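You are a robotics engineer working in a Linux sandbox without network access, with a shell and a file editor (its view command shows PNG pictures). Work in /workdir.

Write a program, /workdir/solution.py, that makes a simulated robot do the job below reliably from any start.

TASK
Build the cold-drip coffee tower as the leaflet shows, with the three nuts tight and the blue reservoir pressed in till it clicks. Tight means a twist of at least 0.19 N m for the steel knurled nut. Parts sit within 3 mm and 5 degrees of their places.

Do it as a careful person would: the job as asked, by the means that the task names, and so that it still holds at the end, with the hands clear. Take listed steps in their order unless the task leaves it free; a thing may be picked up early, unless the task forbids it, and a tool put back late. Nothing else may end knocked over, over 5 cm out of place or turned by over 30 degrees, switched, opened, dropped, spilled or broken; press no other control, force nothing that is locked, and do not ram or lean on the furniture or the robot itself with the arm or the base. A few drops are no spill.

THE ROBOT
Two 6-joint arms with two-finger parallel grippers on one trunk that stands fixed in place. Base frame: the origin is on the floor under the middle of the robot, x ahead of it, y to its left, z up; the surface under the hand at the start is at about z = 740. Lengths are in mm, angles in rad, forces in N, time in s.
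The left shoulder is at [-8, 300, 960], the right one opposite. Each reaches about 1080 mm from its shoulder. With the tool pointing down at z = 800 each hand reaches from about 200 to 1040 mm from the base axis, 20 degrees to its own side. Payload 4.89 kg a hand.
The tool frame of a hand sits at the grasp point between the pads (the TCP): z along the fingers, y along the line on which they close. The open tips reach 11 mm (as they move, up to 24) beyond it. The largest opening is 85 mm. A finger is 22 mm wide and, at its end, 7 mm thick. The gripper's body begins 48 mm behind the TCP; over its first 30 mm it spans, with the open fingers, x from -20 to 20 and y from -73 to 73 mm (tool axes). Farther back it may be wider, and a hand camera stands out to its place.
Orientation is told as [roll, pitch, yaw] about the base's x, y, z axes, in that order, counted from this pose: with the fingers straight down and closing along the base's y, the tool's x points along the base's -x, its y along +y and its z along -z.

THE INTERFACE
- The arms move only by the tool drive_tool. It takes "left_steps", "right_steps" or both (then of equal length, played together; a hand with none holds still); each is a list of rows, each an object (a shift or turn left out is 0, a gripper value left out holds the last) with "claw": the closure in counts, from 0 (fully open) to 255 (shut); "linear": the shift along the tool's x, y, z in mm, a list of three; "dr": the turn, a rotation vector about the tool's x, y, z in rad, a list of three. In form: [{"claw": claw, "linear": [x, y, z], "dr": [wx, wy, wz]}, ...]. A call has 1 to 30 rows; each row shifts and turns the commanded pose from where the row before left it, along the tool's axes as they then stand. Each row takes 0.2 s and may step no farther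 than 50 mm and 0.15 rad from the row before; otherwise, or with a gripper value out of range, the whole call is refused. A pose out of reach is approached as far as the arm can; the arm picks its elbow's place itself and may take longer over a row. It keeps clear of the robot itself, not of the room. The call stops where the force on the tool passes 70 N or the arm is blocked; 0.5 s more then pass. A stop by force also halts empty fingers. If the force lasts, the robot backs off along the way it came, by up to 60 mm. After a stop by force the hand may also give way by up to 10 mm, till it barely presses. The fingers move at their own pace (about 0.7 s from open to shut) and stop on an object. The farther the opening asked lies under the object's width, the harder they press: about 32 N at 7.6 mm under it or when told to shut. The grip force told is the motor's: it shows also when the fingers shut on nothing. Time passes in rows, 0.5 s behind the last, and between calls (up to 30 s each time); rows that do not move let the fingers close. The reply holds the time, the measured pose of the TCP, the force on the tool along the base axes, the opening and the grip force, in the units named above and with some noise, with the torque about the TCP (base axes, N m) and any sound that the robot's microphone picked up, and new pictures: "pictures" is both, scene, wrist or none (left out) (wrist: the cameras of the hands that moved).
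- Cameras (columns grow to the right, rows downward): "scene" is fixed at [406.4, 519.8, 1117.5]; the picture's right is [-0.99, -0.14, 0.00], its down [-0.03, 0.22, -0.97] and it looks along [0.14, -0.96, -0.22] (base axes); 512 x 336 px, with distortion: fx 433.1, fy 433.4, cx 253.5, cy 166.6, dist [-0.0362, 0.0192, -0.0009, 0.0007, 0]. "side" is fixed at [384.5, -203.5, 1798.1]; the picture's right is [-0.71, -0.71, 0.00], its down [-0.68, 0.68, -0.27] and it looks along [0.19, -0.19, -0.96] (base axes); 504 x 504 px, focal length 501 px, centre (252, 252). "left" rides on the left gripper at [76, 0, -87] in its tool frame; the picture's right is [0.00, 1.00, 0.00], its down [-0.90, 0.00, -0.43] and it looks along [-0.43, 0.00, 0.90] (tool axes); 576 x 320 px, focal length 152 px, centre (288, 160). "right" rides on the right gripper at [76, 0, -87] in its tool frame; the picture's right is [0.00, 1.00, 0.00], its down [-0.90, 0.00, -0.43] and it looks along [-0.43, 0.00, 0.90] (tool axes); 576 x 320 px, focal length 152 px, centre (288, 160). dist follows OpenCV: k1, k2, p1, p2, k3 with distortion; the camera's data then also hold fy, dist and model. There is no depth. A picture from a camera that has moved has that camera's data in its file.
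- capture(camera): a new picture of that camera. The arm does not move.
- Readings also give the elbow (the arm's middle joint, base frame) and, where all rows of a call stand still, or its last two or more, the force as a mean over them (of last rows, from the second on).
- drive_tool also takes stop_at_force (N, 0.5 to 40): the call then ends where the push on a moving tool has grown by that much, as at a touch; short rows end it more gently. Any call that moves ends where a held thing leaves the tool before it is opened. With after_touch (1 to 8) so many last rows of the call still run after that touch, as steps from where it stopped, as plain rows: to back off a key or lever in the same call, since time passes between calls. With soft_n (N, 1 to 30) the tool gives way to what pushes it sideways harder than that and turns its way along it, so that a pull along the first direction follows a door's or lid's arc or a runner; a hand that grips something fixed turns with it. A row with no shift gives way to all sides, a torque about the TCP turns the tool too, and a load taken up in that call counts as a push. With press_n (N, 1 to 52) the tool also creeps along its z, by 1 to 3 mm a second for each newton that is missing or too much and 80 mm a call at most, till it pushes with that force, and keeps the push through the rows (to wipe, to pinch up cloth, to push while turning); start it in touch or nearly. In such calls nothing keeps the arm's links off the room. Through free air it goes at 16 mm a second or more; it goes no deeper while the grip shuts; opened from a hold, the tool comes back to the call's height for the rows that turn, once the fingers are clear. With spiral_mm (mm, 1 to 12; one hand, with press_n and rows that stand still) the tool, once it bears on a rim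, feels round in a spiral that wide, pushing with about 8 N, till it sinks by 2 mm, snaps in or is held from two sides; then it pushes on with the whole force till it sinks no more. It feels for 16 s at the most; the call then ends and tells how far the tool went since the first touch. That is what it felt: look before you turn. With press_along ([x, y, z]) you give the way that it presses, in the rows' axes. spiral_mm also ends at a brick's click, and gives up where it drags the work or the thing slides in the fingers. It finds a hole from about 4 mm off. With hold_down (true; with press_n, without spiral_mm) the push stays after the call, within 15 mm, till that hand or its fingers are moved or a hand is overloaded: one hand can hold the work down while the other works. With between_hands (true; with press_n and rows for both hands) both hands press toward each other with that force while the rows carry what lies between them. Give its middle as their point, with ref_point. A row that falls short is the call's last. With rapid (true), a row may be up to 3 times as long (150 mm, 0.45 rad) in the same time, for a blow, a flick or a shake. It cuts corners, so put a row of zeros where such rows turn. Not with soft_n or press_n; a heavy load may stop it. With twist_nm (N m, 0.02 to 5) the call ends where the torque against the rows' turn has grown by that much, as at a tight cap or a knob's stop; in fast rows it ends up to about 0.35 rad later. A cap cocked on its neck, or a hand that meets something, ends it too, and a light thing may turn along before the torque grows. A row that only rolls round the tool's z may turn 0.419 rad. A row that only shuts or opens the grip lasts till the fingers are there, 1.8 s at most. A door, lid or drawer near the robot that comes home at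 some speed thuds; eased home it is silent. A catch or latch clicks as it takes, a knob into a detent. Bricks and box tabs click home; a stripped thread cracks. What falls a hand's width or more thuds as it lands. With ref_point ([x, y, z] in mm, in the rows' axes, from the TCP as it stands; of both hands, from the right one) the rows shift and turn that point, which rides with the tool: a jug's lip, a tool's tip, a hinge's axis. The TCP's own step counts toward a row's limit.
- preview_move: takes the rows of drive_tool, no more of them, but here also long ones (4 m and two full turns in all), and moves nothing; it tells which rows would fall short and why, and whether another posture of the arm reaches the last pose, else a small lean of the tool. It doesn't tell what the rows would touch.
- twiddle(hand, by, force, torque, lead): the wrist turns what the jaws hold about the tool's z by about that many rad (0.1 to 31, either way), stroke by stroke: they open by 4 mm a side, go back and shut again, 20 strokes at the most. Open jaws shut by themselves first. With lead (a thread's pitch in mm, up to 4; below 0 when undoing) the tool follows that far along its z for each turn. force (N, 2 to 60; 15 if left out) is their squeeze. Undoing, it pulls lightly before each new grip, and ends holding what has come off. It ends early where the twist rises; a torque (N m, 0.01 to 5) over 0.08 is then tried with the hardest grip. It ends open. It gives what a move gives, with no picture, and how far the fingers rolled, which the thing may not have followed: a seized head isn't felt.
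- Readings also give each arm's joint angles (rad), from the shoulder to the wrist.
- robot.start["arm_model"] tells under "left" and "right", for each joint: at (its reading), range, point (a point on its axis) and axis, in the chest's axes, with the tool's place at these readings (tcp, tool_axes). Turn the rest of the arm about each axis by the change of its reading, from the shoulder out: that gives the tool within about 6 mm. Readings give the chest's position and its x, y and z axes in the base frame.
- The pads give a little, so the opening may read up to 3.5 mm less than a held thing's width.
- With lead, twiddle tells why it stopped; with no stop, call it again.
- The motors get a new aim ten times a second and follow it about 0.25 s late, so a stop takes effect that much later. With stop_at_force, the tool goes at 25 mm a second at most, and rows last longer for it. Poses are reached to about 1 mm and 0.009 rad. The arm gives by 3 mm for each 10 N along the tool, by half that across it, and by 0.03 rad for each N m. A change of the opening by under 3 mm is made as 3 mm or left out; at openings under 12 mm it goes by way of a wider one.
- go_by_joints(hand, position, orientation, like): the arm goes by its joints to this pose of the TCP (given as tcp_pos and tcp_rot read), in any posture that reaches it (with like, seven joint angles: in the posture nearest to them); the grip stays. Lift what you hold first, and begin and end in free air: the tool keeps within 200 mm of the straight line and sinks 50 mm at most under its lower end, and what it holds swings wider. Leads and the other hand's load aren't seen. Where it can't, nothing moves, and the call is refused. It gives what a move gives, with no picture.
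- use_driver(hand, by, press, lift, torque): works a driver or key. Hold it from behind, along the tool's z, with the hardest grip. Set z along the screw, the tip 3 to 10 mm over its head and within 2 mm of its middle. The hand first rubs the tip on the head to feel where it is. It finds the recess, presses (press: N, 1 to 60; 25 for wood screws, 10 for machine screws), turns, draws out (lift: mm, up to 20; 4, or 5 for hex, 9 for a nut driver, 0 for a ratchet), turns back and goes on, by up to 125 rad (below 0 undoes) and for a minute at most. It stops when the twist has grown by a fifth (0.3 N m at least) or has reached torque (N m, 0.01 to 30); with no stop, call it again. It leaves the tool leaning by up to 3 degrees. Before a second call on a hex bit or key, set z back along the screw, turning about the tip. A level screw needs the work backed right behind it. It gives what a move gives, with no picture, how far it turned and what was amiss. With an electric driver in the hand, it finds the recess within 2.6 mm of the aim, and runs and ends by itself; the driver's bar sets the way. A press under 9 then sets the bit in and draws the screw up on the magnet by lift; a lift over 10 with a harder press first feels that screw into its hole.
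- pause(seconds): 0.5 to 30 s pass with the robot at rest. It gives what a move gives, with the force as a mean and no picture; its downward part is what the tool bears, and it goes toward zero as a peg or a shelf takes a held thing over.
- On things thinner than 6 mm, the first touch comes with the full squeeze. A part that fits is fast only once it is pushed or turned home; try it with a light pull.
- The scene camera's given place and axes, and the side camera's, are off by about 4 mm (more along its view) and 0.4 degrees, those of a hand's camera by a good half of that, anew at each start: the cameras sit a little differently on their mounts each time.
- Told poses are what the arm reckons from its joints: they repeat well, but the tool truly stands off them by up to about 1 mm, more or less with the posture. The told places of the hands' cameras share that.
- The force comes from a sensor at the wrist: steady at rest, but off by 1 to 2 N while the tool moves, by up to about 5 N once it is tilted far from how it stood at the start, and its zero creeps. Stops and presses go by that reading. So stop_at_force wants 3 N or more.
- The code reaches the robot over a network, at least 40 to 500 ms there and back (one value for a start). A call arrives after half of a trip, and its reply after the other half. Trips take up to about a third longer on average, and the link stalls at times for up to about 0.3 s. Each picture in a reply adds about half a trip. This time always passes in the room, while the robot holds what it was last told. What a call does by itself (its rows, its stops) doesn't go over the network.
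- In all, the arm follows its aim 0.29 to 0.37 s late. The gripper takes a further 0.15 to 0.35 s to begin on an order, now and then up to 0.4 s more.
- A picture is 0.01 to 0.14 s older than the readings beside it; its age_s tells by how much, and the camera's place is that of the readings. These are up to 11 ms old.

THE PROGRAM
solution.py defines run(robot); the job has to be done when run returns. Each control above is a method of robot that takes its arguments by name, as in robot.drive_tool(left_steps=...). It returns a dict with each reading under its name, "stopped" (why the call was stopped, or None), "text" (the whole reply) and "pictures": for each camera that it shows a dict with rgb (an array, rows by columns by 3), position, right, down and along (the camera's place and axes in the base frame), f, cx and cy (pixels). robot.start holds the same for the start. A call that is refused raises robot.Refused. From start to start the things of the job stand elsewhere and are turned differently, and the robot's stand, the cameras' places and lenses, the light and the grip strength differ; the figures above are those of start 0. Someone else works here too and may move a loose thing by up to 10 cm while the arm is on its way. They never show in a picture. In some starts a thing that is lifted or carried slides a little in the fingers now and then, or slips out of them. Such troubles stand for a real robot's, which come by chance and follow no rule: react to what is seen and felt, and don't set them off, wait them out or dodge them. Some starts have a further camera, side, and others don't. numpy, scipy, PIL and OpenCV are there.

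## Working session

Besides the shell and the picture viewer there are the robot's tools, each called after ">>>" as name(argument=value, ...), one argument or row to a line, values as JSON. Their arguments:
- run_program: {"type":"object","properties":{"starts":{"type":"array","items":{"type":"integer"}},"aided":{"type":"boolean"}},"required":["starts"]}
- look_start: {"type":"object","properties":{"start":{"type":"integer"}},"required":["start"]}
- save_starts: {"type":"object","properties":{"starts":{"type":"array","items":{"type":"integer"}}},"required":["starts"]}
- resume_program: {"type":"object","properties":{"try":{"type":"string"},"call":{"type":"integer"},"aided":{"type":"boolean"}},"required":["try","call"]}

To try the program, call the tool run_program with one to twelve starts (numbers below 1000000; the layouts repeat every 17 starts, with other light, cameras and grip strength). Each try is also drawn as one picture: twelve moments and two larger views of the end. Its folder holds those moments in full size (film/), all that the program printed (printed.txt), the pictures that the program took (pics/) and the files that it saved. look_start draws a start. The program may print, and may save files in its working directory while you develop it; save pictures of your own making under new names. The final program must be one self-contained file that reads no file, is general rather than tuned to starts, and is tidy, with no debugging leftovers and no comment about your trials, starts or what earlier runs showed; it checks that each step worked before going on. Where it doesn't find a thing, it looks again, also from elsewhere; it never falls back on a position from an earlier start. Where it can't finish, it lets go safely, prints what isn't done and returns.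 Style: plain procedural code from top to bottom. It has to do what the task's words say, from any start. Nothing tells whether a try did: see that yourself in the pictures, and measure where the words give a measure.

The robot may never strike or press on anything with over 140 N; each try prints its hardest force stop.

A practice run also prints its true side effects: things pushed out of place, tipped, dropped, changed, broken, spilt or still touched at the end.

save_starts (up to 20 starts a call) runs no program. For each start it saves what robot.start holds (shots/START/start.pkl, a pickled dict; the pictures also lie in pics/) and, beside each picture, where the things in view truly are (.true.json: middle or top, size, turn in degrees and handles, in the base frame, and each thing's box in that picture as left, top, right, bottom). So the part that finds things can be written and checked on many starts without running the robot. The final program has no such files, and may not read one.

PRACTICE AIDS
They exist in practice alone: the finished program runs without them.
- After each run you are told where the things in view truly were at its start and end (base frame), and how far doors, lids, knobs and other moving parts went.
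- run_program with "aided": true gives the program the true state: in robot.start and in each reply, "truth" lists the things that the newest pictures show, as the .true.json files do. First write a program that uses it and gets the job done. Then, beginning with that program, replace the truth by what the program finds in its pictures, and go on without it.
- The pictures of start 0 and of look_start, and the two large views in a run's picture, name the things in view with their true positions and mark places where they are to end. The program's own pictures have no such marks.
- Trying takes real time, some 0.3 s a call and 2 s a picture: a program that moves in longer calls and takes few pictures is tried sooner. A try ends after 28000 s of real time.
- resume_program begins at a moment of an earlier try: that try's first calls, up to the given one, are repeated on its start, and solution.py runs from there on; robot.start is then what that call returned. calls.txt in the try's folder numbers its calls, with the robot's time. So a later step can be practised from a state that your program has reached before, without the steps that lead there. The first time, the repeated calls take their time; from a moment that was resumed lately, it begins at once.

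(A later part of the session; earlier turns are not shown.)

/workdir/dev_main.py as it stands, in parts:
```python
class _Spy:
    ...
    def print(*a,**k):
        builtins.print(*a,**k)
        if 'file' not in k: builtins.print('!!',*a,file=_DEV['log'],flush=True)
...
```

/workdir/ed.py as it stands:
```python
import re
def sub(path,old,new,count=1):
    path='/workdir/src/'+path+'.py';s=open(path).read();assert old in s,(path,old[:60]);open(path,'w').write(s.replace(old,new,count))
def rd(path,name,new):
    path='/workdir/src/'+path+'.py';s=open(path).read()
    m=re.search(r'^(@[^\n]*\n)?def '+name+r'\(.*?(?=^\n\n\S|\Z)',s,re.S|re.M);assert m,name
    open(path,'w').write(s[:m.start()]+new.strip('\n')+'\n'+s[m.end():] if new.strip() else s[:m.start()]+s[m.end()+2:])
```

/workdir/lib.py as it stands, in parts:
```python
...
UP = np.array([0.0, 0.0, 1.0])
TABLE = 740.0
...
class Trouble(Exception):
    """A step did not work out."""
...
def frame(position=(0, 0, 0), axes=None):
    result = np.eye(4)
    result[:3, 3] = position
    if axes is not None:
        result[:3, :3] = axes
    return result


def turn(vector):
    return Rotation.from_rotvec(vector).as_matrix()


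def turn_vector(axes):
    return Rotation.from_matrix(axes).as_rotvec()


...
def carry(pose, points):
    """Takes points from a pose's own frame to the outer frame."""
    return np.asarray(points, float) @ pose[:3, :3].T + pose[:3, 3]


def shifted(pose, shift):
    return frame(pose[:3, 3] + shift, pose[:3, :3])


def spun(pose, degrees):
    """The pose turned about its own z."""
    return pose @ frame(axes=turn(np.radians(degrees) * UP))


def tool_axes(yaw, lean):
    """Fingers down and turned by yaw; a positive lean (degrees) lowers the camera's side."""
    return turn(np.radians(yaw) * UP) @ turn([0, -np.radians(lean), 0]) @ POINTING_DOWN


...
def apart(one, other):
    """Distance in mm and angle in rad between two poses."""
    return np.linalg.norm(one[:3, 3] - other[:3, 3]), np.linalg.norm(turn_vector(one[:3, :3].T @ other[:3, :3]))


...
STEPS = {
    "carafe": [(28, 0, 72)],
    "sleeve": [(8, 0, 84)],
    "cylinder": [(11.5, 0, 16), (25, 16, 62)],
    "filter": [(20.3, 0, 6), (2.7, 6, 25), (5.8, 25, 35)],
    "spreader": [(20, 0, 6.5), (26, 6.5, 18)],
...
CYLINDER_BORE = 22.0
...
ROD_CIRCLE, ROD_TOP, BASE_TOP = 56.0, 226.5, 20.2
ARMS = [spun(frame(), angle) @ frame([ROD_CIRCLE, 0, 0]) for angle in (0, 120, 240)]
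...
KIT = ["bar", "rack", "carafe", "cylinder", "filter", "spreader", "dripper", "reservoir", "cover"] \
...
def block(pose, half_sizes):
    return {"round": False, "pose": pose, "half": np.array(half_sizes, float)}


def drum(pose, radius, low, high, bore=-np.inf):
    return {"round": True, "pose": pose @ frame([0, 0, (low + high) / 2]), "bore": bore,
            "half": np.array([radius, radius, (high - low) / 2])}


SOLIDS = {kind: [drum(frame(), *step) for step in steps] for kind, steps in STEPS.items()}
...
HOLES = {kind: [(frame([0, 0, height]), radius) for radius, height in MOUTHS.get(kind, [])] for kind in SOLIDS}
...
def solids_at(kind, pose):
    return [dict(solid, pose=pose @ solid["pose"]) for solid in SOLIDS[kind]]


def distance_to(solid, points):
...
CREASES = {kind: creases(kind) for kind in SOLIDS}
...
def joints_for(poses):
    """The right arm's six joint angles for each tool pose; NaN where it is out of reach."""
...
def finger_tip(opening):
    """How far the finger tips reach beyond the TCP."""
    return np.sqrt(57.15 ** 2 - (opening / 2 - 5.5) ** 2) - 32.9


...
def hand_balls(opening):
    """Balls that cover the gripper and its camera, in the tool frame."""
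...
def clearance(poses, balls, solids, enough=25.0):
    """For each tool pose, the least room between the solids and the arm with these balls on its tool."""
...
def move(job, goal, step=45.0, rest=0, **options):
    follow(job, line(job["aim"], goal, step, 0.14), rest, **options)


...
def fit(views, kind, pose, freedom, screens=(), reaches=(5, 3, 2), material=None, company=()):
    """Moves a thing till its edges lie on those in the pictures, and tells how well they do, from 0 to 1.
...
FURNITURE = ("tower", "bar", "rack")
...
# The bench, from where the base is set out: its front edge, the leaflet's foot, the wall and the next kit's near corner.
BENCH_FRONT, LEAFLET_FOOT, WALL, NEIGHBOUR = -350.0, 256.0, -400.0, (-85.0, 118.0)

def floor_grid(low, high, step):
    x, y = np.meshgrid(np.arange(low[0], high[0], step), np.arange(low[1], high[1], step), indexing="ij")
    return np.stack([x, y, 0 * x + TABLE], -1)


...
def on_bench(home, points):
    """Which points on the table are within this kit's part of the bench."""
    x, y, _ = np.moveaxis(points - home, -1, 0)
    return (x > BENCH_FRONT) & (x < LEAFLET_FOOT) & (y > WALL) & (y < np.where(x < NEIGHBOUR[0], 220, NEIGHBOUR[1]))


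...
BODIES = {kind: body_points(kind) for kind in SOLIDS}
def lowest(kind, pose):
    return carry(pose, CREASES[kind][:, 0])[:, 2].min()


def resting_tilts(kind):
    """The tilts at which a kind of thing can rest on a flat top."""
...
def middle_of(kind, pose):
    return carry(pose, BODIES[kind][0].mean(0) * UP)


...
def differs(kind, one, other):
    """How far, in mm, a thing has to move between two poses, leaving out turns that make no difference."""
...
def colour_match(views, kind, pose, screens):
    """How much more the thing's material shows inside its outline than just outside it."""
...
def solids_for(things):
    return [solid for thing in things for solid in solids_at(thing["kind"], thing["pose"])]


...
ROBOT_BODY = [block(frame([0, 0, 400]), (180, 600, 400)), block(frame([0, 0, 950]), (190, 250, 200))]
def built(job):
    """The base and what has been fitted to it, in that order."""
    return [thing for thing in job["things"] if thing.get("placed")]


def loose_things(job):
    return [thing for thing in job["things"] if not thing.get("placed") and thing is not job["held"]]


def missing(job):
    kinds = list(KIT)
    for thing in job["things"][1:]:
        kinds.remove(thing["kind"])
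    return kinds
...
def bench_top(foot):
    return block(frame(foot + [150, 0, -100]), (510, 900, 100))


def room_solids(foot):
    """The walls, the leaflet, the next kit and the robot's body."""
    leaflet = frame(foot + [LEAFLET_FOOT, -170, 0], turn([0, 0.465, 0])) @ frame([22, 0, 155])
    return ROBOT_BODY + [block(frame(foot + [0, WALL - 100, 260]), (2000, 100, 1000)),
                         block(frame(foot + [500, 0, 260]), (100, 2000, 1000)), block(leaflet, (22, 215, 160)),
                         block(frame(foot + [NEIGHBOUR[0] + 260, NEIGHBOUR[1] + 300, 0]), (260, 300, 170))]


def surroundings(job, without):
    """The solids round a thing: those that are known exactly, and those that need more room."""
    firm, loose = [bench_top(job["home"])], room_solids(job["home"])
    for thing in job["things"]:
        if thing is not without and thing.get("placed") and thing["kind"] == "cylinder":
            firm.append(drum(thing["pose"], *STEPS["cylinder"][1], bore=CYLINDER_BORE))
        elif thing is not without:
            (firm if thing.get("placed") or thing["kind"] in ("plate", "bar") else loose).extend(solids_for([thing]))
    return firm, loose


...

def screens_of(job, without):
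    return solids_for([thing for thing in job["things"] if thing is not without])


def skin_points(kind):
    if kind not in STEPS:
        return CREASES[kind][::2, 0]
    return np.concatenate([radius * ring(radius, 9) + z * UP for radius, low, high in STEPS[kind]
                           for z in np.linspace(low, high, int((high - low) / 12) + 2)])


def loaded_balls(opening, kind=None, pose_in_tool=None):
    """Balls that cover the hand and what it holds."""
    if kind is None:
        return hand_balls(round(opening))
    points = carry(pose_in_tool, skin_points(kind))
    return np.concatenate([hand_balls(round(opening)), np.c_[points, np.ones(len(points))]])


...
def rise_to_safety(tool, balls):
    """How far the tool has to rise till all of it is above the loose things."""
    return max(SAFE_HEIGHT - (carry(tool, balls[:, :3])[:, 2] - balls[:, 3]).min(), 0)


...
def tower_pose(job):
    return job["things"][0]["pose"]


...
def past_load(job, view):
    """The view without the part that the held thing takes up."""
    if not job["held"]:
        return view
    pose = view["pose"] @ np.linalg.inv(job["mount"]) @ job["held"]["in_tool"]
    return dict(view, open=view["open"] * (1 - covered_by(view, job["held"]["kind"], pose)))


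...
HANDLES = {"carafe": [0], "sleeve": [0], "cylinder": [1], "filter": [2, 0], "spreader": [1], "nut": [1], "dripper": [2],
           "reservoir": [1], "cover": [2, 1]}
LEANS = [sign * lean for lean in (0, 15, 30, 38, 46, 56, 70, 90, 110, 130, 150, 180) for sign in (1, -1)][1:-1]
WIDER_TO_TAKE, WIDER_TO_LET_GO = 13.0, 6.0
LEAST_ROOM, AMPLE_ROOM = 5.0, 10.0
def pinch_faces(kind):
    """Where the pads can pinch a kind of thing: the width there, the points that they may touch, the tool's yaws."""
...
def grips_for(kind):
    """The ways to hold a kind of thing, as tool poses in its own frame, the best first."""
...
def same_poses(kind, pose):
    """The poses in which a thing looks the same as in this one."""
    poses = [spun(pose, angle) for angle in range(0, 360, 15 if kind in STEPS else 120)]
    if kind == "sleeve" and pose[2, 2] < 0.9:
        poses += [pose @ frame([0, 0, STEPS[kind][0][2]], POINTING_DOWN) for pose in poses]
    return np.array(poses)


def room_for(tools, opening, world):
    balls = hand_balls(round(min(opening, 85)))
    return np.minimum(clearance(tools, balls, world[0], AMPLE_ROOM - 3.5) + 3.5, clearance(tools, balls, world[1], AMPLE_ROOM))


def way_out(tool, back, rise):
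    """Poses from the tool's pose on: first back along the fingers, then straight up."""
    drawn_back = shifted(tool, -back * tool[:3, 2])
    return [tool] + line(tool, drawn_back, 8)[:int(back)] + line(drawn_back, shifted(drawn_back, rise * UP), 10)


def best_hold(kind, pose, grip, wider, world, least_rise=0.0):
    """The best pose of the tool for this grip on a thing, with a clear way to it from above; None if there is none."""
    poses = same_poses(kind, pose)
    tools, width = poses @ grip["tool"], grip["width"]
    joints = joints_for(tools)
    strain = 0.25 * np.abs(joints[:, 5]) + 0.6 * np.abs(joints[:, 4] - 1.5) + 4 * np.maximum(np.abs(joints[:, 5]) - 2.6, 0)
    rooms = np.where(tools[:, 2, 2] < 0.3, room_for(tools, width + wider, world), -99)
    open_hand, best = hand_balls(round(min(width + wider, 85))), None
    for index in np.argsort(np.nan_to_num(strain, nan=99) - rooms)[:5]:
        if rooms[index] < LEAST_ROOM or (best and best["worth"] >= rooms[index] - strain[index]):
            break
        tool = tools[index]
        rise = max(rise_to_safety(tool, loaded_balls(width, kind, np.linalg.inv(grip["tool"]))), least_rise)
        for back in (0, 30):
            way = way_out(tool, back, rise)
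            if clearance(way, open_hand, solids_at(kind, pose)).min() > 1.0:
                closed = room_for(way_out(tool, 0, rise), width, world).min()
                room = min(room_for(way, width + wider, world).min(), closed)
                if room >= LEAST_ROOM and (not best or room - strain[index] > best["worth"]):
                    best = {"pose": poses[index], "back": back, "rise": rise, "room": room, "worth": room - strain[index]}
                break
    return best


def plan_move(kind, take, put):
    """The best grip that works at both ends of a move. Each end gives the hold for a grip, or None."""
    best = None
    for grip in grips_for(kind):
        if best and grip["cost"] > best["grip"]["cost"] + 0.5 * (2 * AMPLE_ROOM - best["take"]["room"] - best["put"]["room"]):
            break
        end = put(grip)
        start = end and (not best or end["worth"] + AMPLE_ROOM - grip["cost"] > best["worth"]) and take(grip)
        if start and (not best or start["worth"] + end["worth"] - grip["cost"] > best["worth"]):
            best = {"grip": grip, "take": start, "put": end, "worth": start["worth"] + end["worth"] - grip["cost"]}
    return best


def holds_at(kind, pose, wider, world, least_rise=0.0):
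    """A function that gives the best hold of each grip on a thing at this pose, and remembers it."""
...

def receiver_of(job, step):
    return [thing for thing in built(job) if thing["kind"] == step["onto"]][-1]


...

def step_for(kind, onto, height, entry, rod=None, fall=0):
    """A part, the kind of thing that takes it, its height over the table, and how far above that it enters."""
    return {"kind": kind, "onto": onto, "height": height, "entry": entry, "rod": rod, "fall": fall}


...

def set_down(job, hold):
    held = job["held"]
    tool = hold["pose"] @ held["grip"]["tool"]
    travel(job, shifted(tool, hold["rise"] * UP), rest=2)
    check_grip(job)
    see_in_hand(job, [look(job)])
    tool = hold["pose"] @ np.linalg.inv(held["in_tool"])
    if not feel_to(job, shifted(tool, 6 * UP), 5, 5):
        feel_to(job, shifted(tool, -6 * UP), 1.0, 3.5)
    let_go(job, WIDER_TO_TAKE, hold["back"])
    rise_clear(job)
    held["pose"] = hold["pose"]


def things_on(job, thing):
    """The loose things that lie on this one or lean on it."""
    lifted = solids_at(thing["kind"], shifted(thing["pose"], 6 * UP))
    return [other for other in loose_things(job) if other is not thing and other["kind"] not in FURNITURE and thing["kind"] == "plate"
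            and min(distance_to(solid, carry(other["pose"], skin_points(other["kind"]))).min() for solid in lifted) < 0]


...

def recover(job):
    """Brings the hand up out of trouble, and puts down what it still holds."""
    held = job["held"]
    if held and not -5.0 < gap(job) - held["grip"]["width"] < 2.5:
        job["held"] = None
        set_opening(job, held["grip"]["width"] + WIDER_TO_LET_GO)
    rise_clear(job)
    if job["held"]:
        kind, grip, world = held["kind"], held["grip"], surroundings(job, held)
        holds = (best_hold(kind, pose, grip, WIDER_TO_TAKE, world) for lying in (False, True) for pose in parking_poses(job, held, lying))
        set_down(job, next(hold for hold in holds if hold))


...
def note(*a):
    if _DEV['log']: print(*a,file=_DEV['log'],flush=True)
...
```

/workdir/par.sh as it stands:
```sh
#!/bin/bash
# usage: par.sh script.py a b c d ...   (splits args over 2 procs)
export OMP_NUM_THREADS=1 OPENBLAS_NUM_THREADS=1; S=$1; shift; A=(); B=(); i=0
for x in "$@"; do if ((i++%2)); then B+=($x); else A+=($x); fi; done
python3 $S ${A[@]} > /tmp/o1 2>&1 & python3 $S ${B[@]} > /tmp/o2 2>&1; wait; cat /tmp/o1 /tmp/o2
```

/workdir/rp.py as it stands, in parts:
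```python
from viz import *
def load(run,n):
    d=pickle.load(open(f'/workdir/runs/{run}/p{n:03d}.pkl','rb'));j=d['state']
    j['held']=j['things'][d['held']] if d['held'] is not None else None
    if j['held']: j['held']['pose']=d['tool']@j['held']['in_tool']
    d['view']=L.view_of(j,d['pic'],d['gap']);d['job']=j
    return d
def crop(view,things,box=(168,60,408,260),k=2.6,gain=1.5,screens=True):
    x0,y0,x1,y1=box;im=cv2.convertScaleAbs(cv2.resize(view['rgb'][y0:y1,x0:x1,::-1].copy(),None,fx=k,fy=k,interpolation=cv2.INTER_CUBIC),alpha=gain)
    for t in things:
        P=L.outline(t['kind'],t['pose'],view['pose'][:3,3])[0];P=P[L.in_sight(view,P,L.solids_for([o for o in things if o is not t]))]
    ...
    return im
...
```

```bash
cd /workdir && cp -r src src_016 && cat > e1.py <<'E'
from ed import *
sub('35_find','''BENCH_FRONT, LEAFLET_FOOT, WALL, NEIGHBOUR = -350.0, 256.0, -400.0, (-85.0, 118.0)''',
'''BENCH_FRONT, LEAFLET_FOOT, WALL, NEIGHBOUR = -350.0, 256.0, -400.0, (-85.0, 127.0)''')
rd('40_world','room_solids','''
def room_solids(foot):
    """The walls, the leaflet, the next kit with its tall axle, and the robot's body."""
    leaflet = frame(foot + [LEAFLET_FOOT, -170, 0], turn([0, 0.465, 0])) @ frame([22, 0, 155])
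    return ROBOT_BODY + [block(frame(foot + [0, WALL - 100, 260]), (2000, 100, 1000)),
                         block(frame(foot + [500, 0, 260]), (100, 2000, 1000)), block(leaflet, (22, 215, 160)),
                         block(shifted(leaflet, [0, 570, 0]), (22, 215, 160)), drum(frame(foot + [212, 159, 0]), 16, 0, 155)] \\
        + [block(frame(foot + [NEIGHBOUR[0] + 260, NEIGHBOUR[1] + 300 + back, 0]), (260, 300, height))
           for back, height in ((0, 45), (60, 100), (140, 170))]
''')
rd('40_world','surroundings','''
def surroundings(job, without=(), tight=False):
    """The solids round some things: those that may be passed closely, and those that are given more room."""
    firm, loose = [bench_top(job["home"])], room_solids(job["home"])
    for thing in others(job["things"], without):
        if thing.get("placed") and thing["kind"] == "cylinder":
            firm.append(drum(thing["pose"], *STEPS["cylinder"][1], bore=CYLINDER_BORE))
        else:
            (firm if tight or thing.get("placed") or thing["kind"] in ("plate", "bar") else loose).extend(solids_for([thing]))
    return firm, loose
''')
rd('40_world','forget','''
def others(things, without):
    return [thing for thing in things if not any(thing is other for other in without)]


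def forget(job, things):
    job["things"] = others(job["things"], things)
''')
rd('40_world','screens_of','''
def screens_of(job, thing):
    """What may hide a thing from the camera; the filter shows through the cylinder."""
    return solids_for(other for other in others(job["things"], [thing])
                      if (thing["kind"], other["kind"]) != ("filter", "cylinder") or not other.get("placed"))
''')
rd('40_world','loose_things','''
def loose_things(job):
    return [thing for thing in others(job["things"], [job["held"]]) if not thing.get("placed")]


def loose_parts(job):
    return [thing for thing in loose_things(job) if thing["kind"] not in FURNITURE]
''')
sub('50_plan','WIDER_TO_TAKE, WIDER_TO_LET_GO = 13.0, 6.0','WIDER_TO_TAKE, WIDER_IF_TIGHT, WIDER_TO_LET_GO = 13.0, 8.0, 6.0')
sub('50_plan','''best = {"pose": poses[index], "back": back, "rise": rise, "room": room, "worth": room - strain[index]}''',
'''best = {"pose": poses[index], "opening": min(width + wider, 85), "back": back, "rise": rise, "room": room,
                            "worth": room - strain[index]}''')
rd('50_plan','plan_move','''
def plan_move(grips, take, put):
    """The best of these grips that works at both ends of a move. Each end gives the hold for a grip, or None."""
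    best = None
    for grip in grips:
        if best and grip["cost"] > best["grip"]["cost"] + 0.5 * (2 * AMPLE_ROOM - best["take"]["room"] - best["put"]["room"]):
            break
        end = put(grip)
        start = end and (not best or end["worth"] + AMPLE_ROOM - grip["cost"] > best["worth"]) and take(grip)
        if start and (not best or start["worth"] + end["worth"] - grip["cost"] > best["worth"]):
            best = {"grip": grip, "take": start, "put": end, "worth": start["worth"] + end["worth"] - grip["cost"]}
    return best
''')
E
python3 e1.py
cat > src/55_choose.py <<'E'


# ---------------------------------------------------------------- choosing what to move

def step_for(kind, onto, height, entry, rod=None, fall=0):
    """A part, the kind of thing that takes it, its height over the table, and how far above that it enters."""
    return {"kind": kind, "onto": onto, "height": height, "entry": entry, "rod": rod, "fall": fall}


LEAFLET = [step_for("carafe", "tower", 14, 8)] \
    + [step_for("sleeve", "tower", 22, ROD_TOP - 22, rod) for rod in range(3)] \
    + [step_for("plate", "tower", 106, ROD_TOP - 106), step_for("cylinder", "plate", 102, 16),
       step_for("filter", "cylinder", 122, 42, fall=8), step_for("spreader", "cylinder", 157.5, 6.5)] \
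    + [step_for("sleeve", "tower", 118, ROD_TOP - 118, rod) for rod in range(3)] \
    + [step_for("plate", "tower", 202, ROD_TOP - 202)] \
    + [step_for("nut", "tower", ROD_TOP - 2, 2, rod) for rod in range(3)] \
    + [step_for("dripper", "plate", 190, 13), step_for("reservoir", "dripper", 220, 12), step_for("cover", "reservoir", 291.5, 6.5)]
NUT_HOME = 214.0


def receiver_of(job, step):
    return [thing for thing in built(job) if thing["kind"] == step["onto"]][-1]


def seat_of(job, step):
    place = receiver_of(job, step)["pose"] @ (frame() if step["rod"] is None else ARMS[step["rod"]])
    return frame([*place[:2, 3], TABLE + step["height"]], tower_pose(job)[:3, :3])


def ways_to_put(job, step, tight=False):
    """A function that gives the hold at a step's seat for each grip. A nut has to be held along its axis."""
    kind, seat = step["kind"], shifted(seat_of(job, step), step["fall"] * UP)
    holds = holds_at(kind, seat, WIDER_TO_LET_GO, surroundings(job, (), tight), 230 if kind == "carafe" else step["entry"] + 22)
    return lambda grip: None if kind == "nut" and grip["lean"] else holds(grip)


def ways_to_take(job, thing, tight, without=()):
    world = surroundings(job, [thing, *without], tight)
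    return holds_at(thing["kind"], thing["pose"], WIDER_IF_TIGHT if tight else WIDER_TO_TAKE, world)


def free_spots(job, thing):
    """Places on the bench with the most room round them, and well away from the wall."""
    spots = floor_grid(job["home"][:2] + [BENCH_FRONT + 70, WALL + 120], job["home"][:2] + [LEAFLET_FOOT - 60, 170], 15)
    spots = spots[on_bench(job["home"], spots)]
    firm, loose = surroundings(job, [thing])
    room = np.min([distance_to(solid, spots + 10 * UP) for solid in firm[1:] + loose], 0)
    worth = np.minimum(room, 110) - 0.5 * np.maximum(job["home"][1] + WALL + 240 - spots[:, 1], 0) \
        - 0.5 * np.maximum(430 - spots[:, 0], 0) - 1000 * (room < (80 if thing["kind"] == "plate" else 50))
    chosen = []
    for index in np.argsort(-worth):
        if worth[index] > -500 and len(chosen) < 4 and all(np.linalg.norm(spots[index] - spot) > 70 for spot in chosen):
            chosen.append(spots[index])
    return chosen


def parking_poses(job, thing):
    """Steady poses for a thing on free parts of the bench: upright ones first, then lying ones."""
    kind, spots = thing["kind"], free_spots(job, thing)
    upright = [spun(frame(), yaw) for yaw in range(0, 120 if kind == "plate" else 1, 30) if kind not in ("dripper", "reservoir")]
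    lying = [spun(frame(), yaw) @ frame(axes=turn([0, tilt, 0]))
             for tilt in resting_tilts(kind) if np.sin(tilt) > 0.95 for yaw in range(0, 360, 45)]
    return [shifted(pose, spot - [*middle_of(kind, pose)[:2], lowest(kind, pose)])
            for poses in (upright, lying) for spot in spots for pose in poses]


def plan_parking(job, thing, take, onward=None):
    """A move to a free place, if possible to one from which the thing can go on to its seat."""
    kind, world = thing["kind"], surroundings(job, [thing])
    grips, first = [grip for grip in grips_for(kind) if take(grip)], None
    later_grips = [grip for grip in grips_for(kind) if grips and onward and onward(grip)]
    for pose in parking_poses(job, thing) if grips else ():
        holds = holds_at(kind, pose, WIDER_TO_TAKE, world)
        plan = plan_move(grips, take, holds)
        if plan and (not onward or any(map(holds, later_grips))):
            return plan
        first = first or plan
    return first


def things_on(job, thing):
    """The loose parts that lie on this one or lean on it."""
    lifted, middle = solids_at(thing["kind"], shifted(thing["pose"], 6 * UP)), middle_of(thing["kind"], thing["pose"])
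    return [other for other in others(loose_parts(job), [thing]) if middle_of(other["kind"], other["pose"])[2] > middle[2]
            and min(distance_to(solid, carry(other["pose"], skin_points(other["kind"]))).min() for solid in lifted) < 0]


def in_the_way(job, thing, tight):
    """The loose parts that keep the hand from a thing."""
    parts = others(loose_parts(job), [thing])
    take = ways_to_take(job, thing, tight, parts)
    for grip in filter(take, grips_for(thing["kind"])):
        way = way_out(take(grip)["pose"] @ grip["tool"], take(grip)["back"], take(grip)["rise"])
        near = [part for part in parts if clearance(way, hand_balls(round(take(grip)["opening"])), solids_for([part])).min() < LEAST_ROOM]
        if len(near) == 1:
            yield near[0]
            parts = others(parts, near)


def choose_move(job, step):
    """The next move toward a step: the thing to take, the plan for it, and whether it goes to its seat."""
    kind, put = step["kind"], ways_to_put(job, step)
    things = sorted((thing for thing in loose_parts(job) if thing["kind"] == kind), key=lambda thing: -thing["score"])
    bare = [thing for thing in things if not things_on(job, thing)]
    for tight in (False, True):
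        takes, best = [ways_to_take(job, thing, tight) for thing in bare], None
        for thing, take in zip(bare, takes):
            plan = not (best and best[1]["worth"] > 11) and plan_move(grips_for(kind), take, put)
            if plan and (not best or plan["worth"] > best[1]["worth"]):
                best = thing, plan, True
        if best:
            return best
        for thing, take in zip(bare, takes):
            plan = plan_parking(job, thing, take, put)
            if plan:
                return thing, plan, False
        for thing in things:
            for other in things_on(job, thing) or in_the_way(job, thing, tight):
                plan = plan_parking(job, other, ways_to_take(job, other, tight))
                if plan:
                    return other, plan, False
    raise Trouble(f"no grip on a {kind} is free")
E
python3 - <<'E'
from ed import *
for n in ('receiver_of','seat_of'): rd('60_act',n,'')
s=open('/workdir/src/70_run.py').read()
i=s.index('def step_for');j=s.index('def set_down');k=s.index('def things_on');l=s.index('def recover')
open('/workdir/src/70_run.py','w').write(s[:i]+s[j:k]+s[l:])
E
./mk; cat > tsim.py <<'E'
from viz import *
import time
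from lib import *
def layout(s):
    F=pickle.load(open(f'data/found{s}.pkl','rb'));th=[dict(kind=k,pose=p,score=1) for k,p in F];th[0]['placed']=True
    return {'things':th,'home':th[0]['pose'][:3,3].copy(),'held':None}
def place(job,step,x):
    forget(job,[x]);x.update(placed=True,pose=shifted(seat_of(job,step),(214-step['height'])*UP*(step['kind']=='nut')));job['things'].append(x)
def solve(job,step,most=5):
    txt=''
    for _ in range(most):
        try: x,p,final=choose_move(job,step)
        except Trouble as e: return False,txt+' NONE'
        txt+=f" {x['kind'][:3]}{'' if final else '>P'+('L' if p['put']['pose'][2,2]<.9 else '')} {p['grip']['lean']}:{p['take']['room']:.0f}/{p['put']['room']:.0f}"+('t' if p['take']['opening']-p['grip']['width']<9 else '')
        if final: place(job,step,x);return True,txt
        x['pose']=p['put']['pose']
    return False,txt+' LOOP'
if __name__=='__main__':
  for s in map(int,sys.argv[1:]):
    job=layout(s);out='';t0=time.time()
    for step in LEAFLET:
        t=time.time();ok,txt=solve(job,step)
        if not ok or '>' in txt or 't' in txt.split(':')[-1] or time.time()-t>15 or int(txt.split(':')[-1].split('/')[0])<7: out+=' |'+txt+f' ({time.time()-t:.0f}s)'*(time.time()-t>15)+('' if ok else ' '+step['kind'].upper())
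        if not ok: place(job,step,next(x for x in loose_parts(job) if x['kind']==step['kind']))
    print(s,f'{time.time()-t0:.0f}s',out,flush=True)
E
time ./par.sh tsim.py $(seq 0 16)
```

```text
0 28s  | res>PL 70:10/10 pla 0:10/10 | nut>P 30:9/9 nut 0:10/10
2 33s  | spr>P 30:8/8 spr 0:10/7 | nut>P 15:10/10 nut 0:10/10 | nut>P -30:9/9 nut 0:10/10 | res>PL -90:5/10 dri 15:10/10
4 33s  | cyl>P -30:10/10 cyl 0:10/10 | fil>P -15:10/10 fil 0:10/5 | nut>P -15:10/10 nut 0:10/10 | res>PL -130:10/10 res -70:10/10
6 25s  | spr>P -30:8/8 spr 0:10/7 | res>PL 90:9/10 pla 0:10/10 | nut>P 38:8/8 nut 0:10/10
8 22s 
10 27s  | nut>P 30:9/9 nut 0:10/10 | res>PL 110:10/10 nut>P 30:9/9 nut 0:10/10
12 28s  | spr>P -30:8/8 spr 0:10/7 | nut>P -30:9/9 nut 0:10/10
14 26s  | fil>P 30:10/10 fil 0:10/5 | res>PL 90:10/10 pla 0:10/10 | nut>P 15:10/10 nut 0:10/10 | nut>P 15:10/10 nut 0:10/10
16 27s  | car>P 15:10/10 car 0:10/7 | nut>P 30:9/9 nut 0:10/10
1 33s  | fil>P -30:10/10 fil 0:10/5 | res>PL 56:10/10 pla 0:10/10 | nut>P 15:10/10 nut 0:10/10
3 30s  | spr>P 30:8/8 spr 0:10/7 | res>PL 46:10/10 pla 0:10/10 | nut>P 15:10/10 nut 0:10/10
5 28s  | spr>P 30:8/8 spr 0:10/7 | nut 0:6/10 | res>PL 110:9/10 res 46:10/10
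7 25s  | spr>P 30:8/8 spr 0:10/7
9 29s  | spr>P 30:8/8 spr 0:10/7 | nut>P -15:10/10 nut 0:10/10 | nut>P -30:9/9 nut 0:10/10
11 29s  | cyl>P 30:10/10 cyl 0:10/10 | res>PL 46:10/10 pla 0:10/10 | nut>P 30:9/9 nut 0:10/10
13 36s  | car>P -30:10/10 car 0:9/7 | fil>P -15:10/10 fil 0:10/5 | dri>PL 30:10/9 nut>P 30:9/9 nut 0:10/10 | NONE NUT
15 30s  | spr>P -30:7/8 spr 0:10/7 | nut>P 30:9/9 nut 0:10/10
real	4m9.784s
user	8m6.874s
sys	0m0.227s
```

```bash
cd /workdir && cat > tmc.py <<'E'
from tsim import *
import copy,os
def states(s):
    f=f'data/states{s}.pkl'
    if os.path.exists(f): return pickle.load(open(f,'rb'))
    job=layout(s);out=[]
    for i,step in enumerate(LEAFLET):
        for _ in range(5):
            try: x,p,final=choose_move(job,step)
            except Trouble: x,final=next(x for x in loose_parts(job) if x['kind']==step['kind']),True
            if x['kind']==step['kind']: out.append((i,[t is x for t in job['things']].index(True),copy.deepcopy(job)))
            if final: break
            x['pose']=p['put']['pose']
        place(job,step,x)
    pickle.dump(out,open(f,'wb'));return out
def dropped(seed):
    rng=np.random.default_rng(seed);s=int(rng.choice([k for k in range(17) if k!=13]));S=states(s)
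    i,n,job=S[rng.integers(len(S))];x=job['things'][n];k=x['kind'];tl=resting_tilts(k)
    side=[t for t in tl if np.sin(t)>.3]
    pu={'sleeve':.0,'nut':.3,'dripper':0,'reservoir':0,'cylinder':.1,'carafe':.6,'filter':.7,'spreader':.7,'cover':.7,'plate':1}[k]
    u=rng.uniform();tilt=0 if u<pu else np.pi if (u>.9 and k in('nut','spreader','cylinder','carafe')) else rng.choice(side)
    sol=solids_for(others(job['things'],[x]))+room_solids(job['home']);c0=middle_of(k,x['pose'])
    for _ in range(200):
        pose=spun(frame(),rng.uniform(0,360))@frame(axes=turn([0,tilt,0]));c=c0[:2]+rng.normal(0,30 if tilt==0 else 55,2)
        pose=shifted(pose,np.r_[c-middle_of(k,pose)[:2],TABLE-lowest(k,pose)])
        P=carry(pose,skin_points(k))
        if min(distance_to(o,P).min() for o in sol)>0.5 and on_bench(job['home'],np.r_[c,TABLE]): break
    x['pose']=pose
    return s,i,job,x,tilt
if __name__=='__main__':
  for seed in map(int,sys.argv[1:]):
    s,i,job,x,tilt=dropped(seed);c=middle_of(x['kind'],x['pose'])-job['home'];ax=x['pose'][:2,2].copy();t=time.time()
    for o in loose_parts(job):
        if o['kind']==x['kind'] and o is not x: o['kind']='_'+o['kind']
    for k in list(SOLIDS): 
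        if k[0]!='_':
            for D in (SOLIDS,STEPS,BODIES,CREASES,HANDLES,HOLES):
                if k in D: D['_'+k]=D[k]
    ok,txt=solve(job,LEAFLET[i])
    print(seed,'OK ' if ok else 'BAD',f"L{s} #{i} {x['kind'][:3]} t{np.degrees(tilt):.0f} at {c[0]:.0f},{c[1]:.0f} ax{np.degrees(np.arctan2(ax[1],ax[0])):.0f}",txt,f'{time.time()-t:.0f}s',flush=True)
E
cat > tst.py <<'E'
from tmc import *
for s in map(int,sys.argv[1:]): states(s)
E
./par.sh tst.py $(seq 0 16); time timeout 330 ./par.sh tmc.py $(seq 0 39)
```

```text
0 OK  L14 #12 nut t0 at -105,34 ax0  nut 0:10/10 0s
2 OK  L14 #5 cyl t50 at -51,-152 ax33  cyl -15:10/10 0s
4 OK  L11 #16 res t90 at -295,155 ax29  res 46:10/10 0s
6 BAD L7 #9 sle t90 at -317,-272 ax67  _sl>P 0:10/10 sle>PL -90:6/6 sle>PL 90:6/6 sle>PL 90:6/6 sle>PL 90:6/6 LOOP 186s
8 OK  L11 #5 cyl t180 at -224,28 ax115  cyl>PL 110:10/10 cyl>P 56:10/10 cyl 0:10/10 6s
10 OK  L12 #17 cov t0 at -23,-256 ax0  cov 15:10/10 0s
12 OK  L9 #5 cyl t180 at -33,-164 ax68  cyl>PL 110:7/10 cyl -90:10/5 2s
14 OK  L2 #14 nut t62 at -269,44 ax-50  nut 0:5/10 0s
16 OK  L8 #10 sle t90 at -327,-256 ax100  sle>PL -90:6/6 sle -90:6/8 19s
18 OK  L15 #7 spr t90 at -130,-286 ax44  spr>P 30:10/8 spr 0:10/7 2s
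20 OK  L15 #5 cyl t90 at 124,-128 ax162  cyl>P -46:10/10 cyl 0:10/10 2s
22 OK  L12 #7 spr t0 at -42,-316 ax0  spr>P -30:8/8 spr 0:10/7 2s
24 OK  L6 #6 fil t0 at -253,-50 ax0  fil 0:10/5 0s
26 BAD L14 #9 sle t90 at -174,-338 ax92  NONE 14s
28 OK  L10 #15 dri t90 at -143,-191 ax12  dri 38:9/7 1s
30 OK  L1 #4 pla t0 at 146,-14 ax0  pla -15:10/10 3s
32 BAD L15 #3 sle t90 at -152,-310 ax58  NONE 11s
34 OK  L1 #0 car t90 at -108,-20 ax87  car>P 38:10/10 car 0:10/7 6s
36 BAD L6 #3 sle t90 at -328,-353 ax166  NONE 10s
38 BAD L3 #8 sle t90 at -338,-360 ax-172  _sl>P 15:10/10 NONE 29s
1 BAD L7 #8 sle t90 at -167,-325 ax-52  NONE 14s
3 BAD L12 #1 sle t90 at 14,-230 ax-96  NONE 8s
5 OK  L10 #14 nut t62 at -188,131 ax103  nut 0:5/10 0s
7 OK  L16 #11 pla t0 at 169,-122 ax0  pla 0:10/10 2s
9 OK  L6 #15 dri t53 at -82,-263 ax-80  dri 70:10/6 1s
11 OK  L2 #2 sle t90 at -270,-218 ax-176  sle>P -90:6/10 sle 38:10/8 8s
13 OK  L15 #15 dri t53 at -9,-345 ax-139  dri>PL 90:10/10 dri 56:10/6 2s
15 OK  L15 #12 nut t62 at -131,-119 ax16  nut>P 46:9/8 nut 0:10/10 1s
17 OK  L11 #14 nut t0 at -228,-52 ax0  nut 0:10/10 0s
19 BAD L9 #7 spr t180 at -104,-123 ax99  NONE 1s
21 OK  L4 #14 nut t62 at -103,-204 ax32  nut 0:5/10 0s
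23 OK  L0 #13 nut t62 at -193,-116 ax73  nut 0:5/10 0s
25 OK  L8 #2 sle t90 at -118,-231 ax44  sle>P -90:6/10 sle 38:10/8 9s
27 OK  L0 #13 nut t90 at -178,-171 ax116  nut>P -56:5/7 nut 0:10/10 0s
29 OK  L15 #1 sle t90 at -211,-216 ax152  _sl>P -30:10/10 sle>PL -90:6/6 sle>P -90:6/6 sle -46:10/8 28s
31 OK  L8 #16 res t90 at 190,-246 ax7  res 70:10/10 1s
33 OK  L15 #7 spr t0 at -279,-147 ax0  spr 0:10/7 1s
35 OK  L1 #6 fil t0 at -259,-64 ax0  fil>P -30:10/10 fil 0:10/5 1s
37 OK  L2 #13 nut t62 at -76,-222 ax-107  nut>P -56:7/7 nut 0:10/10 0s
39 BAD L16 #9 sle t90 at -257,-175 ax-75  NONE 16s
real	4m54.409s
user	6m26.217s
sys	0m0.472s
```

```bash
cd /workdir && cat > e2.py <<'E'
from ed import *
rd('50_plan','grips_for','''
def pad_places(kind, width, axes, spots):
    """Where the tool may stand for a pinch, each with what that costs: the pads' middles on a spot, or only their corners."""
    tip = finger_tip(width)
    for spot in spots:
        for side, depth in [(0, 5.5), (0, 9), (0, 15)] + {"carafe": [(-6, 15), (6, 15)], "filter": [(0, 3.5)]}.get(kind, []):
            yield spot - axes @ [side, 0, tip - depth], 0.12 * abs(depth - 15) + 0.015 * spot[2] + 0.1 * abs(side)
    if kind in STEPS and 0.4 < abs(axes[0, 2]) < 0.99:
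        corners, across = np.array([[11, 0, tip], [-11, 0, tip]]) @ axes.T, np.sign(axes[0, 2]) * np.eye(3)[0]
        end = 2 if axes[2, 2] < 0 else STEPS[kind][-1][2] - 2
        yield end * UP - corners[np.argmax(corners[:, 2] * axes[2, 2])], 2.5
        for spot in spots if width < 30 else ():
            yield spot + (width / 2 - 2) * across - corners[np.argmax(corners @ across)], 2.0 + 0.015 * spot[2]


@lru_cache(maxsize=None)
def grips_for(kind):
    """The ways to hold a kind of thing, as tool poses in its own frame, the best first."""
    grips = []
    for number, (width, face, yaws, spots) in enumerate(pinch_faces(kind)):
        tip, balls = finger_tip(width), hand_balls(round(width + 4))
        for yaw, lean in product(yaws, LEANS):
            tools = []
            for place, cost in pad_places(kind, width, tool_axes(yaw, lean), np.array(spots)):
                tool = frame(place, tool_axes(yaw, lean))
                local = carry(np.linalg.inv(tool), face)
                touched = local[(np.abs(local[:, 0]) < 10) & (local[:, 2] < tip - 1) & (local[:, 2] > tip - 36)]
                room = min((distance_to(solid, carry(tool, balls[:, :3])) - balls[:, 3]).min() for solid in SOLIDS[kind])
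                if len(touched) > 8 and room > 1.2 and all(apart(tool, other)[0] > 1.5 for other in tools):
                    tools.append(tool)
                    cost += 0.025 * abs(lean) + 0.15 * max(20 - np.linalg.norm(np.ptp(touched, axis=0)), 0) + 2 * number
                    grips.append({"tool": tool, "width": width, "lean": lean, "cost": cost})
    return sorted(grips, key=lambda grip: grip["cost"])
''')
rd('50_plan','best_hold','''
def best_hold(kind, pose, grip, wider, world, least_rise=0.0, skews=(0,)):
    """The best pose of the tool for this grip on a thing, with a clear way to it from above; None if there is none.

    With a skew (degrees) the fingers come at a slant to a lying thing, and swing it round as they shut."""
    poses, width = same_poses(kind, pose), grip["width"]
    pads = (poses @ grip["tool"] @ [0, 0, finger_tip(width) - 6, 1])[:, :3]
    poses = np.array([spun(frame(pad), skew) @ shifted(same, -pad) for skew in skews for same, pad in zip(poses, pads)])
    tools = poses @ grip["tool"]
    joints = joints_for(tools)
    strain = 0.25 * np.abs(joints[:, 5]) + 0.6 * np.abs(joints[:, 4] - 1.5) + 4 * np.maximum(np.abs(joints[:, 5]) - 2.6, 0) \\
        + 0.1 * np.abs(np.repeat(skews, len(pads)))
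    tips = tools @ np.array([[x, y * (width + wider + 14) / 2, finger_tip(width), 1] for x in (-11, 11) for y in (-1, 1)]).T
    likely, rooms = (tools[:, 2, 2] < 0.3) & (tips[:, 2].min(1) > TABLE) & ~np.isnan(strain), np.full(len(tools), -99.0)
    rooms[likely] = room_for(tools[likely], width + wider, world)
    opening, best = min(width + wider, 85), None
    for index in np.argsort(np.nan_to_num(strain, nan=99) - rooms)[:5]:
        if rooms[index] < LEAST_ROOM or (best and best["worth"] >= rooms[index] - strain[index]):
            break
        tool = tools[index]
        rise = max(rise_to_safety(tool, loaded_balls(width, kind, np.linalg.inv(grip["tool"]))), least_rise)
        for back in (0, 30):
            way = way_out(tool, back, rise)
            if clearance(way, hand_balls(round(opening)), solids_at(kind, pose)).min() > 1.0:
                room = min(room_for(way, opening, world).min(), room_for(way_out(tool, 0, rise), width, world).min())
                if room >= LEAST_ROOM and (not best or room - strain[index] > best["worth"]):
                    best = {"pose": poses[index], "opening": opening, "back": back, "rise": rise, "room": room,
                            "worth": room - strain[index]}
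                break
    return best
''')
rd('50_plan','holds_at','''
def holds_at(kind, pose, wider, world, least_rise=0.0, skews=(0,)):
    """A function that gives the best hold of each grip on a thing at this pose, and remembers it."""
    known, tilt = {}, np.degrees(np.arccos(np.clip(pose[2, 2], -1, 1)))

    def hold(grip):
        if id(grip) not in known:
            hopeless = kind != "sleeve" and abs(abs(grip["lean"]) - tilt) > 100
            known[id(grip)] = None if hopeless else best_hold(kind, pose, grip, wider, world, least_rise, skews)
        return known[id(grip)]
    return hold
''')
sub('55_choose','''def ways_to_put(job, step, tight=False):''','''def ways_to_put(job, step):''')
sub('55_choose','surroundings(job, (), tight), 230','surroundings(job), 230')
rd('55_choose','ways_to_take','''
def ways_to_take(job, thing, tight, without=()):
    """A function that gives the hold on a thing for each grip. In a tight place it tries narrower and slanted ones."""
    kind, pose, world = thing["kind"], thing["pose"], surroundings(job, [thing, *without], tight)
    if not tight:
        return holds_at(kind, pose, WIDER_TO_TAKE, world)
    narrow, slanted = holds_at(kind, pose, WIDER_IF_TIGHT, world), holds_at(kind, pose, 20, world, skews=(-25, 25))
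    return lambda grip: narrow(grip) or (slanted(grip) if abs(pose[2, 2]) < 0.7 else None)
''')
E
python3 e2.py; ./mk; python3 -c "
from lib import *
print({k:len(grips_for(k)) for k in KIT if k not in FURNITURE})"; time timeout 500 ./par.sh tmc.py 6 1 16 3 26 19 32 29 36 39 38 11 25
```

```text
{'carafe': 542, 'cylinder': 266, 'filter': 172, 'spreader': 142, 'dripper': 142, 'reservoir': 347, 'cover': 92, 'sleeve': 567, 'plate': 664, 'nut': 94}
6 OK  L7 #9 sle t90 at -317,-272 ax67  sle 38:6/8 10s
16 OK  L8 #10 sle t90 at -327,-256 ax100  sle 70:6/8 10s
26 OK  L14 #9 sle t90 at -174,-338 ax92  sle -70:6/8 10s
32 OK  L15 #3 sle t90 at -152,-310 ax58  sle 70:6/8 6s
36 BAD L6 #3 sle t90 at -328,-353 ax166  NONE 11s
38 BAD L3 #8 sle t90 at -338,-360 ax-172  NONE 16s
25 OK  L8 #2 sle t90 at -118,-231 ax44  sle 46:6/8 7s
1 OK  L7 #8 sle t90 at -167,-325 ax-52  sle -46:6/8 10s
3 BAD L12 #1 sle t90 at 14,-230 ax-96  NONE 10s
19 OK  L9 #7 spr t180 at -104,-123 ax99  spr>PL -130:6/10 spr>PL 70:10/10 spr>P 38:10/7 spr 0:10/7 7s
29 OK  L15 #1 sle t90 at -211,-216 ax152  sle -46:6/8 4s
39 OK  L16 #9 sle t90 at -257,-175 ax-75  sle 70:6/8 11s
11 OK  L2 #2 sle t90 at -270,-218 ax-176  sle 56:6/5 6s
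real	1m10.756s
user	1m57.932s
sys	0m0.093s
```

```bash
cd /workdir && cat > e3.py <<'E'
from ed import *
rd('45_look','fit_tower','''
def fit_tower(job, views, shift, angle, reaches):
    """The motion that lays all that is built on the pictures, and how well it does."""
    base, *parts = built(job)
    stack = [thing for thing in parts if thing["kind"] in ("plate", "sleeve")]
    pose, score = fit([past_load(job, view) for view in views], "tower", base["pose"], np.diag([shift, shift, 0.7, 0.003, 0.003, angle]),
                      solids_for(others(parts, stack) + loose_things(job)), reaches, company=stack)
    note(f"  tower {score:.2f}", np.round(pose[:3, 3] - base["pose"][:3, 3], 1), np.round(turn_vector(pose[:3, :3] @ base["pose"][:3, :3].T), 3))  # dev
    return pose @ np.linalg.inv(base["pose"]), score
''')
E
python3 e3.py; ./mk; cat > tseat.py <<'E'
from rp import *
import re
for run in sys.argv[1:]:
    txt=open(f'runs/{run}/log.txt').read().split('== step ')[1:]
    for i,t in enumerate(txt):
        m=re.findall(r'pic (\d+)\n  tower (\S+).*\n  seated (\S+)',t)
        if not m: continue
        n=int(m[-1][0]);d=load(run,n);job=d['job'];th=job['things'][-1];v=d['view']
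        mo,sc=L.fit_tower(job,[v],1.5,.01,(4,3,2));F=np.diag([1,1,1.5,.03,.03,.005]);S=L.screens_of(job,th)
        def rate(v,g,S):
            p,s=L.fit([v],th['kind'],g,F,S,(4,3,2));return f"{s:.2f}/{L.colour_match([v],th['kind'],p,S):.2f} d{L.differs(th['kind'],p,g):.1f}"
        a=rate(v,mo@th['pose'],S);up=rate(v,L.shifted(mo@th['pose'],6*L.UP),S)
        e=load(run,n-2);b=rate(L.past_load(e['job'],e['view']),th['pose'],S)
        print(i,th['kind'][:3],'tw',m[-1][1],f'{sc:.2f}','| there',a,'| +6',up,'| absent',b)
E
./par.sh tseat.py 016_start9 016_start12
```

```text
0 car tw 0.65 0.69 | there 0.87/0.23 d0.6 | +6 0.87/0.23 d2.3 | absent 0.50/-0.00 d1.5
1 sle tw 0.66 0.69 | there 0.67/0.79 d0.6 | +6 0.69/0.80 d1.0 | absent 0.36/-0.01 d4.7
2 sle tw 0.62 0.67 | there 0.71/0.76 d0.8 | +6 0.68/0.74 d1.5 | absent 0.37/-0.02 d2.3
3 sle tw 0.60 0.63 | there 0.73/0.79 d0.5 | +6 0.69/0.77 d0.4 | absent 0.39/-0.03 d2.7
4 pla tw 0.64 0.64 | there 0.69/0.33 d1.0 | +6 0.68/0.32 d3.5 | absent 0.26/-0.21 d1.7
5 cyl tw 0.60 0.61 | there 0.57/0.28 d1.2 | +6 0.51/0.26 d2.7 | absent 0.16/0.03 d0.9
6 fil tw 0.59 0.63 | there 0.64/0.42 d1.6 | +6 0.50/0.45 d1.4 | absent 0.38/0.01 d0.9
7 spr tw 0.56 0.62 | there 0.76/0.83 d1.1 | +6 0.41/0.80 d0.6 | absent 0.28/0.00 d0.8
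8 sle tw 0.64 0.68 | there 0.68/0.41 d0.6 | +6 0.66/0.44 d0.8 | absent 0.56/-0.00 d2.4
9 sle tw 0.60 0.64 | there 0.73/0.54 d0.8 | +6 0.72/0.55 d1.0 | absent 0.39/-0.03 d1.6
10 sle tw 0.59 0.61 | there 0.71/0.43 d0.9 | +6 0.68/0.44 d0.8 | absent 0.48/-0.00 d2.6
11 pla tw 0.67 0.67 | there 0.70/0.42 d1.1 | +6 0.69/0.42 d4.3 | absent 0.25/0.05 d1.9
12 nut tw 0.64 0.68 | there 0.69/0.63 d0.3 | +6 0.51/0.64 d2.4 | absent 0.29/0.11 d0.7
13 nut tw 0.60 0.65 | there 0.69/0.67 d0.5 | +6 0.37/0.72 d0.8 | absent 0.41/0.09 d1.1
14 nut tw 0.61 0.67 | there 0.72/0.63 d0.3 | +6 0.30/0.65 d0.8 | absent 0.35/0.14 d1.3
15 dri tw 0.57 0.65 | there 0.77/0.62 d1.3 | +6 0.78/0.63 d3.1 | absent 0.21/0.00 d1.1
16 res tw 0.29 0.68 | there 0.74/0.83 d2.1 | +6 0.42/0.64 d1.0 | absent 0.32/0.02 d2.4
17 cov tw 0.38 0.50 | there 0.68/0.25 d1.1 | +6 0.66/0.32 d1.8 | absent 0.61/-0.18 d3.2
0 car tw 0.70 0.75 | there 0.89/0.20 d0.7 | +6 0.88/0.20 d2.4 | absent 0.39/-0.00 d1.6
1 sle tw 0.66 0.71 | there 0.65/0.78 d0.6 | +6 0.61/0.74 d2.0 | absent 0.53/-0.05 d2.0
2 sle tw 0.63 0.67 | there 0.78/0.78 d0.8 | +6 0.71/0.76 d0.7 | absent 0.49/-0.00 d3.7
3 sle tw 0.58 0.62 | there 0.78/0.77 d0.8 | +6 0.77/0.74 d1.1 | absent 0.37/-0.00 d0.2
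4 pla tw 0.69 0.69 | there 0.72/0.37 d0.6 | +6 0.71/0.38 d3.9 | absent 0.30/-0.28 d2.2
5 cyl tw 0.64 0.68 | there 0.63/0.33 d1.0 | +6 0.59/0.34 d3.4 | absent 0.15/0.01 d1.2
6 fil tw 0.62 0.68 | there 0.57/0.30 d1.0 | +6 0.51/0.30 d2.2 | absent 0.49/-0.00 d1.7
7 spr tw 0.59 0.67 | there 0.80/0.82 d1.4 | +6 0.53/0.83 d3.1 | absent 0.34/0.00 d2.4
8 sle tw 0.58 0.65 | there 0.76/0.81 d0.5 | +6 0.66/0.79 d0.9 | absent 0.43/-0.01 d3.2
9 sle tw 0.61 0.66 | there 0.78/0.83 d0.8 | +6 0.68/0.83 d2.3 | absent 0.31/-0.00 d2.0
10 sle tw 0.61 0.66 | there 0.74/0.78 d0.5 | +6 0.72/0.79 d1.1 | absent 0.32/-0.00 d3.2
11 pla tw 0.62 0.62 | there 0.65/0.57 d1.1 | +6 0.64/0.57 d4.7 | absent 0.28/-0.12 d3.0
12 nut tw 0.65 0.69 | there 0.71/0.70 d0.4 | +6 0.56/0.72 d2.6 | absent 0.35/0.14 d0.6
13 nut tw 0.62 0.68 | there 0.66/0.66 d0.9 | +6 0.53/0.65 d2.8 | absent 0.45/0.13 d1.5
14 nut tw 0.64 0.74 | there 0.71/0.73 d0.3 | +6 0.67/0.75 d2.8 | absent 0.29/0.10 d0.3
15 dri tw 0.57 0.67 | there 0.77/0.74 d0.6 | +6 0.71/0.75 d2.8 | absent 0.22/-0.01 d0.9
16 res tw 0.29 0.87 | there 0.79/0.79 d1.2 | +6 0.48/0.78 d0.9 | absent 0.31/0.03 d1.1
17 cov tw 0.54 0.65 | there 0.77/0.80 d1.1 | +6 0.50/0.81 d2.1 | absent 0.30/-0.01 d1.2
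```

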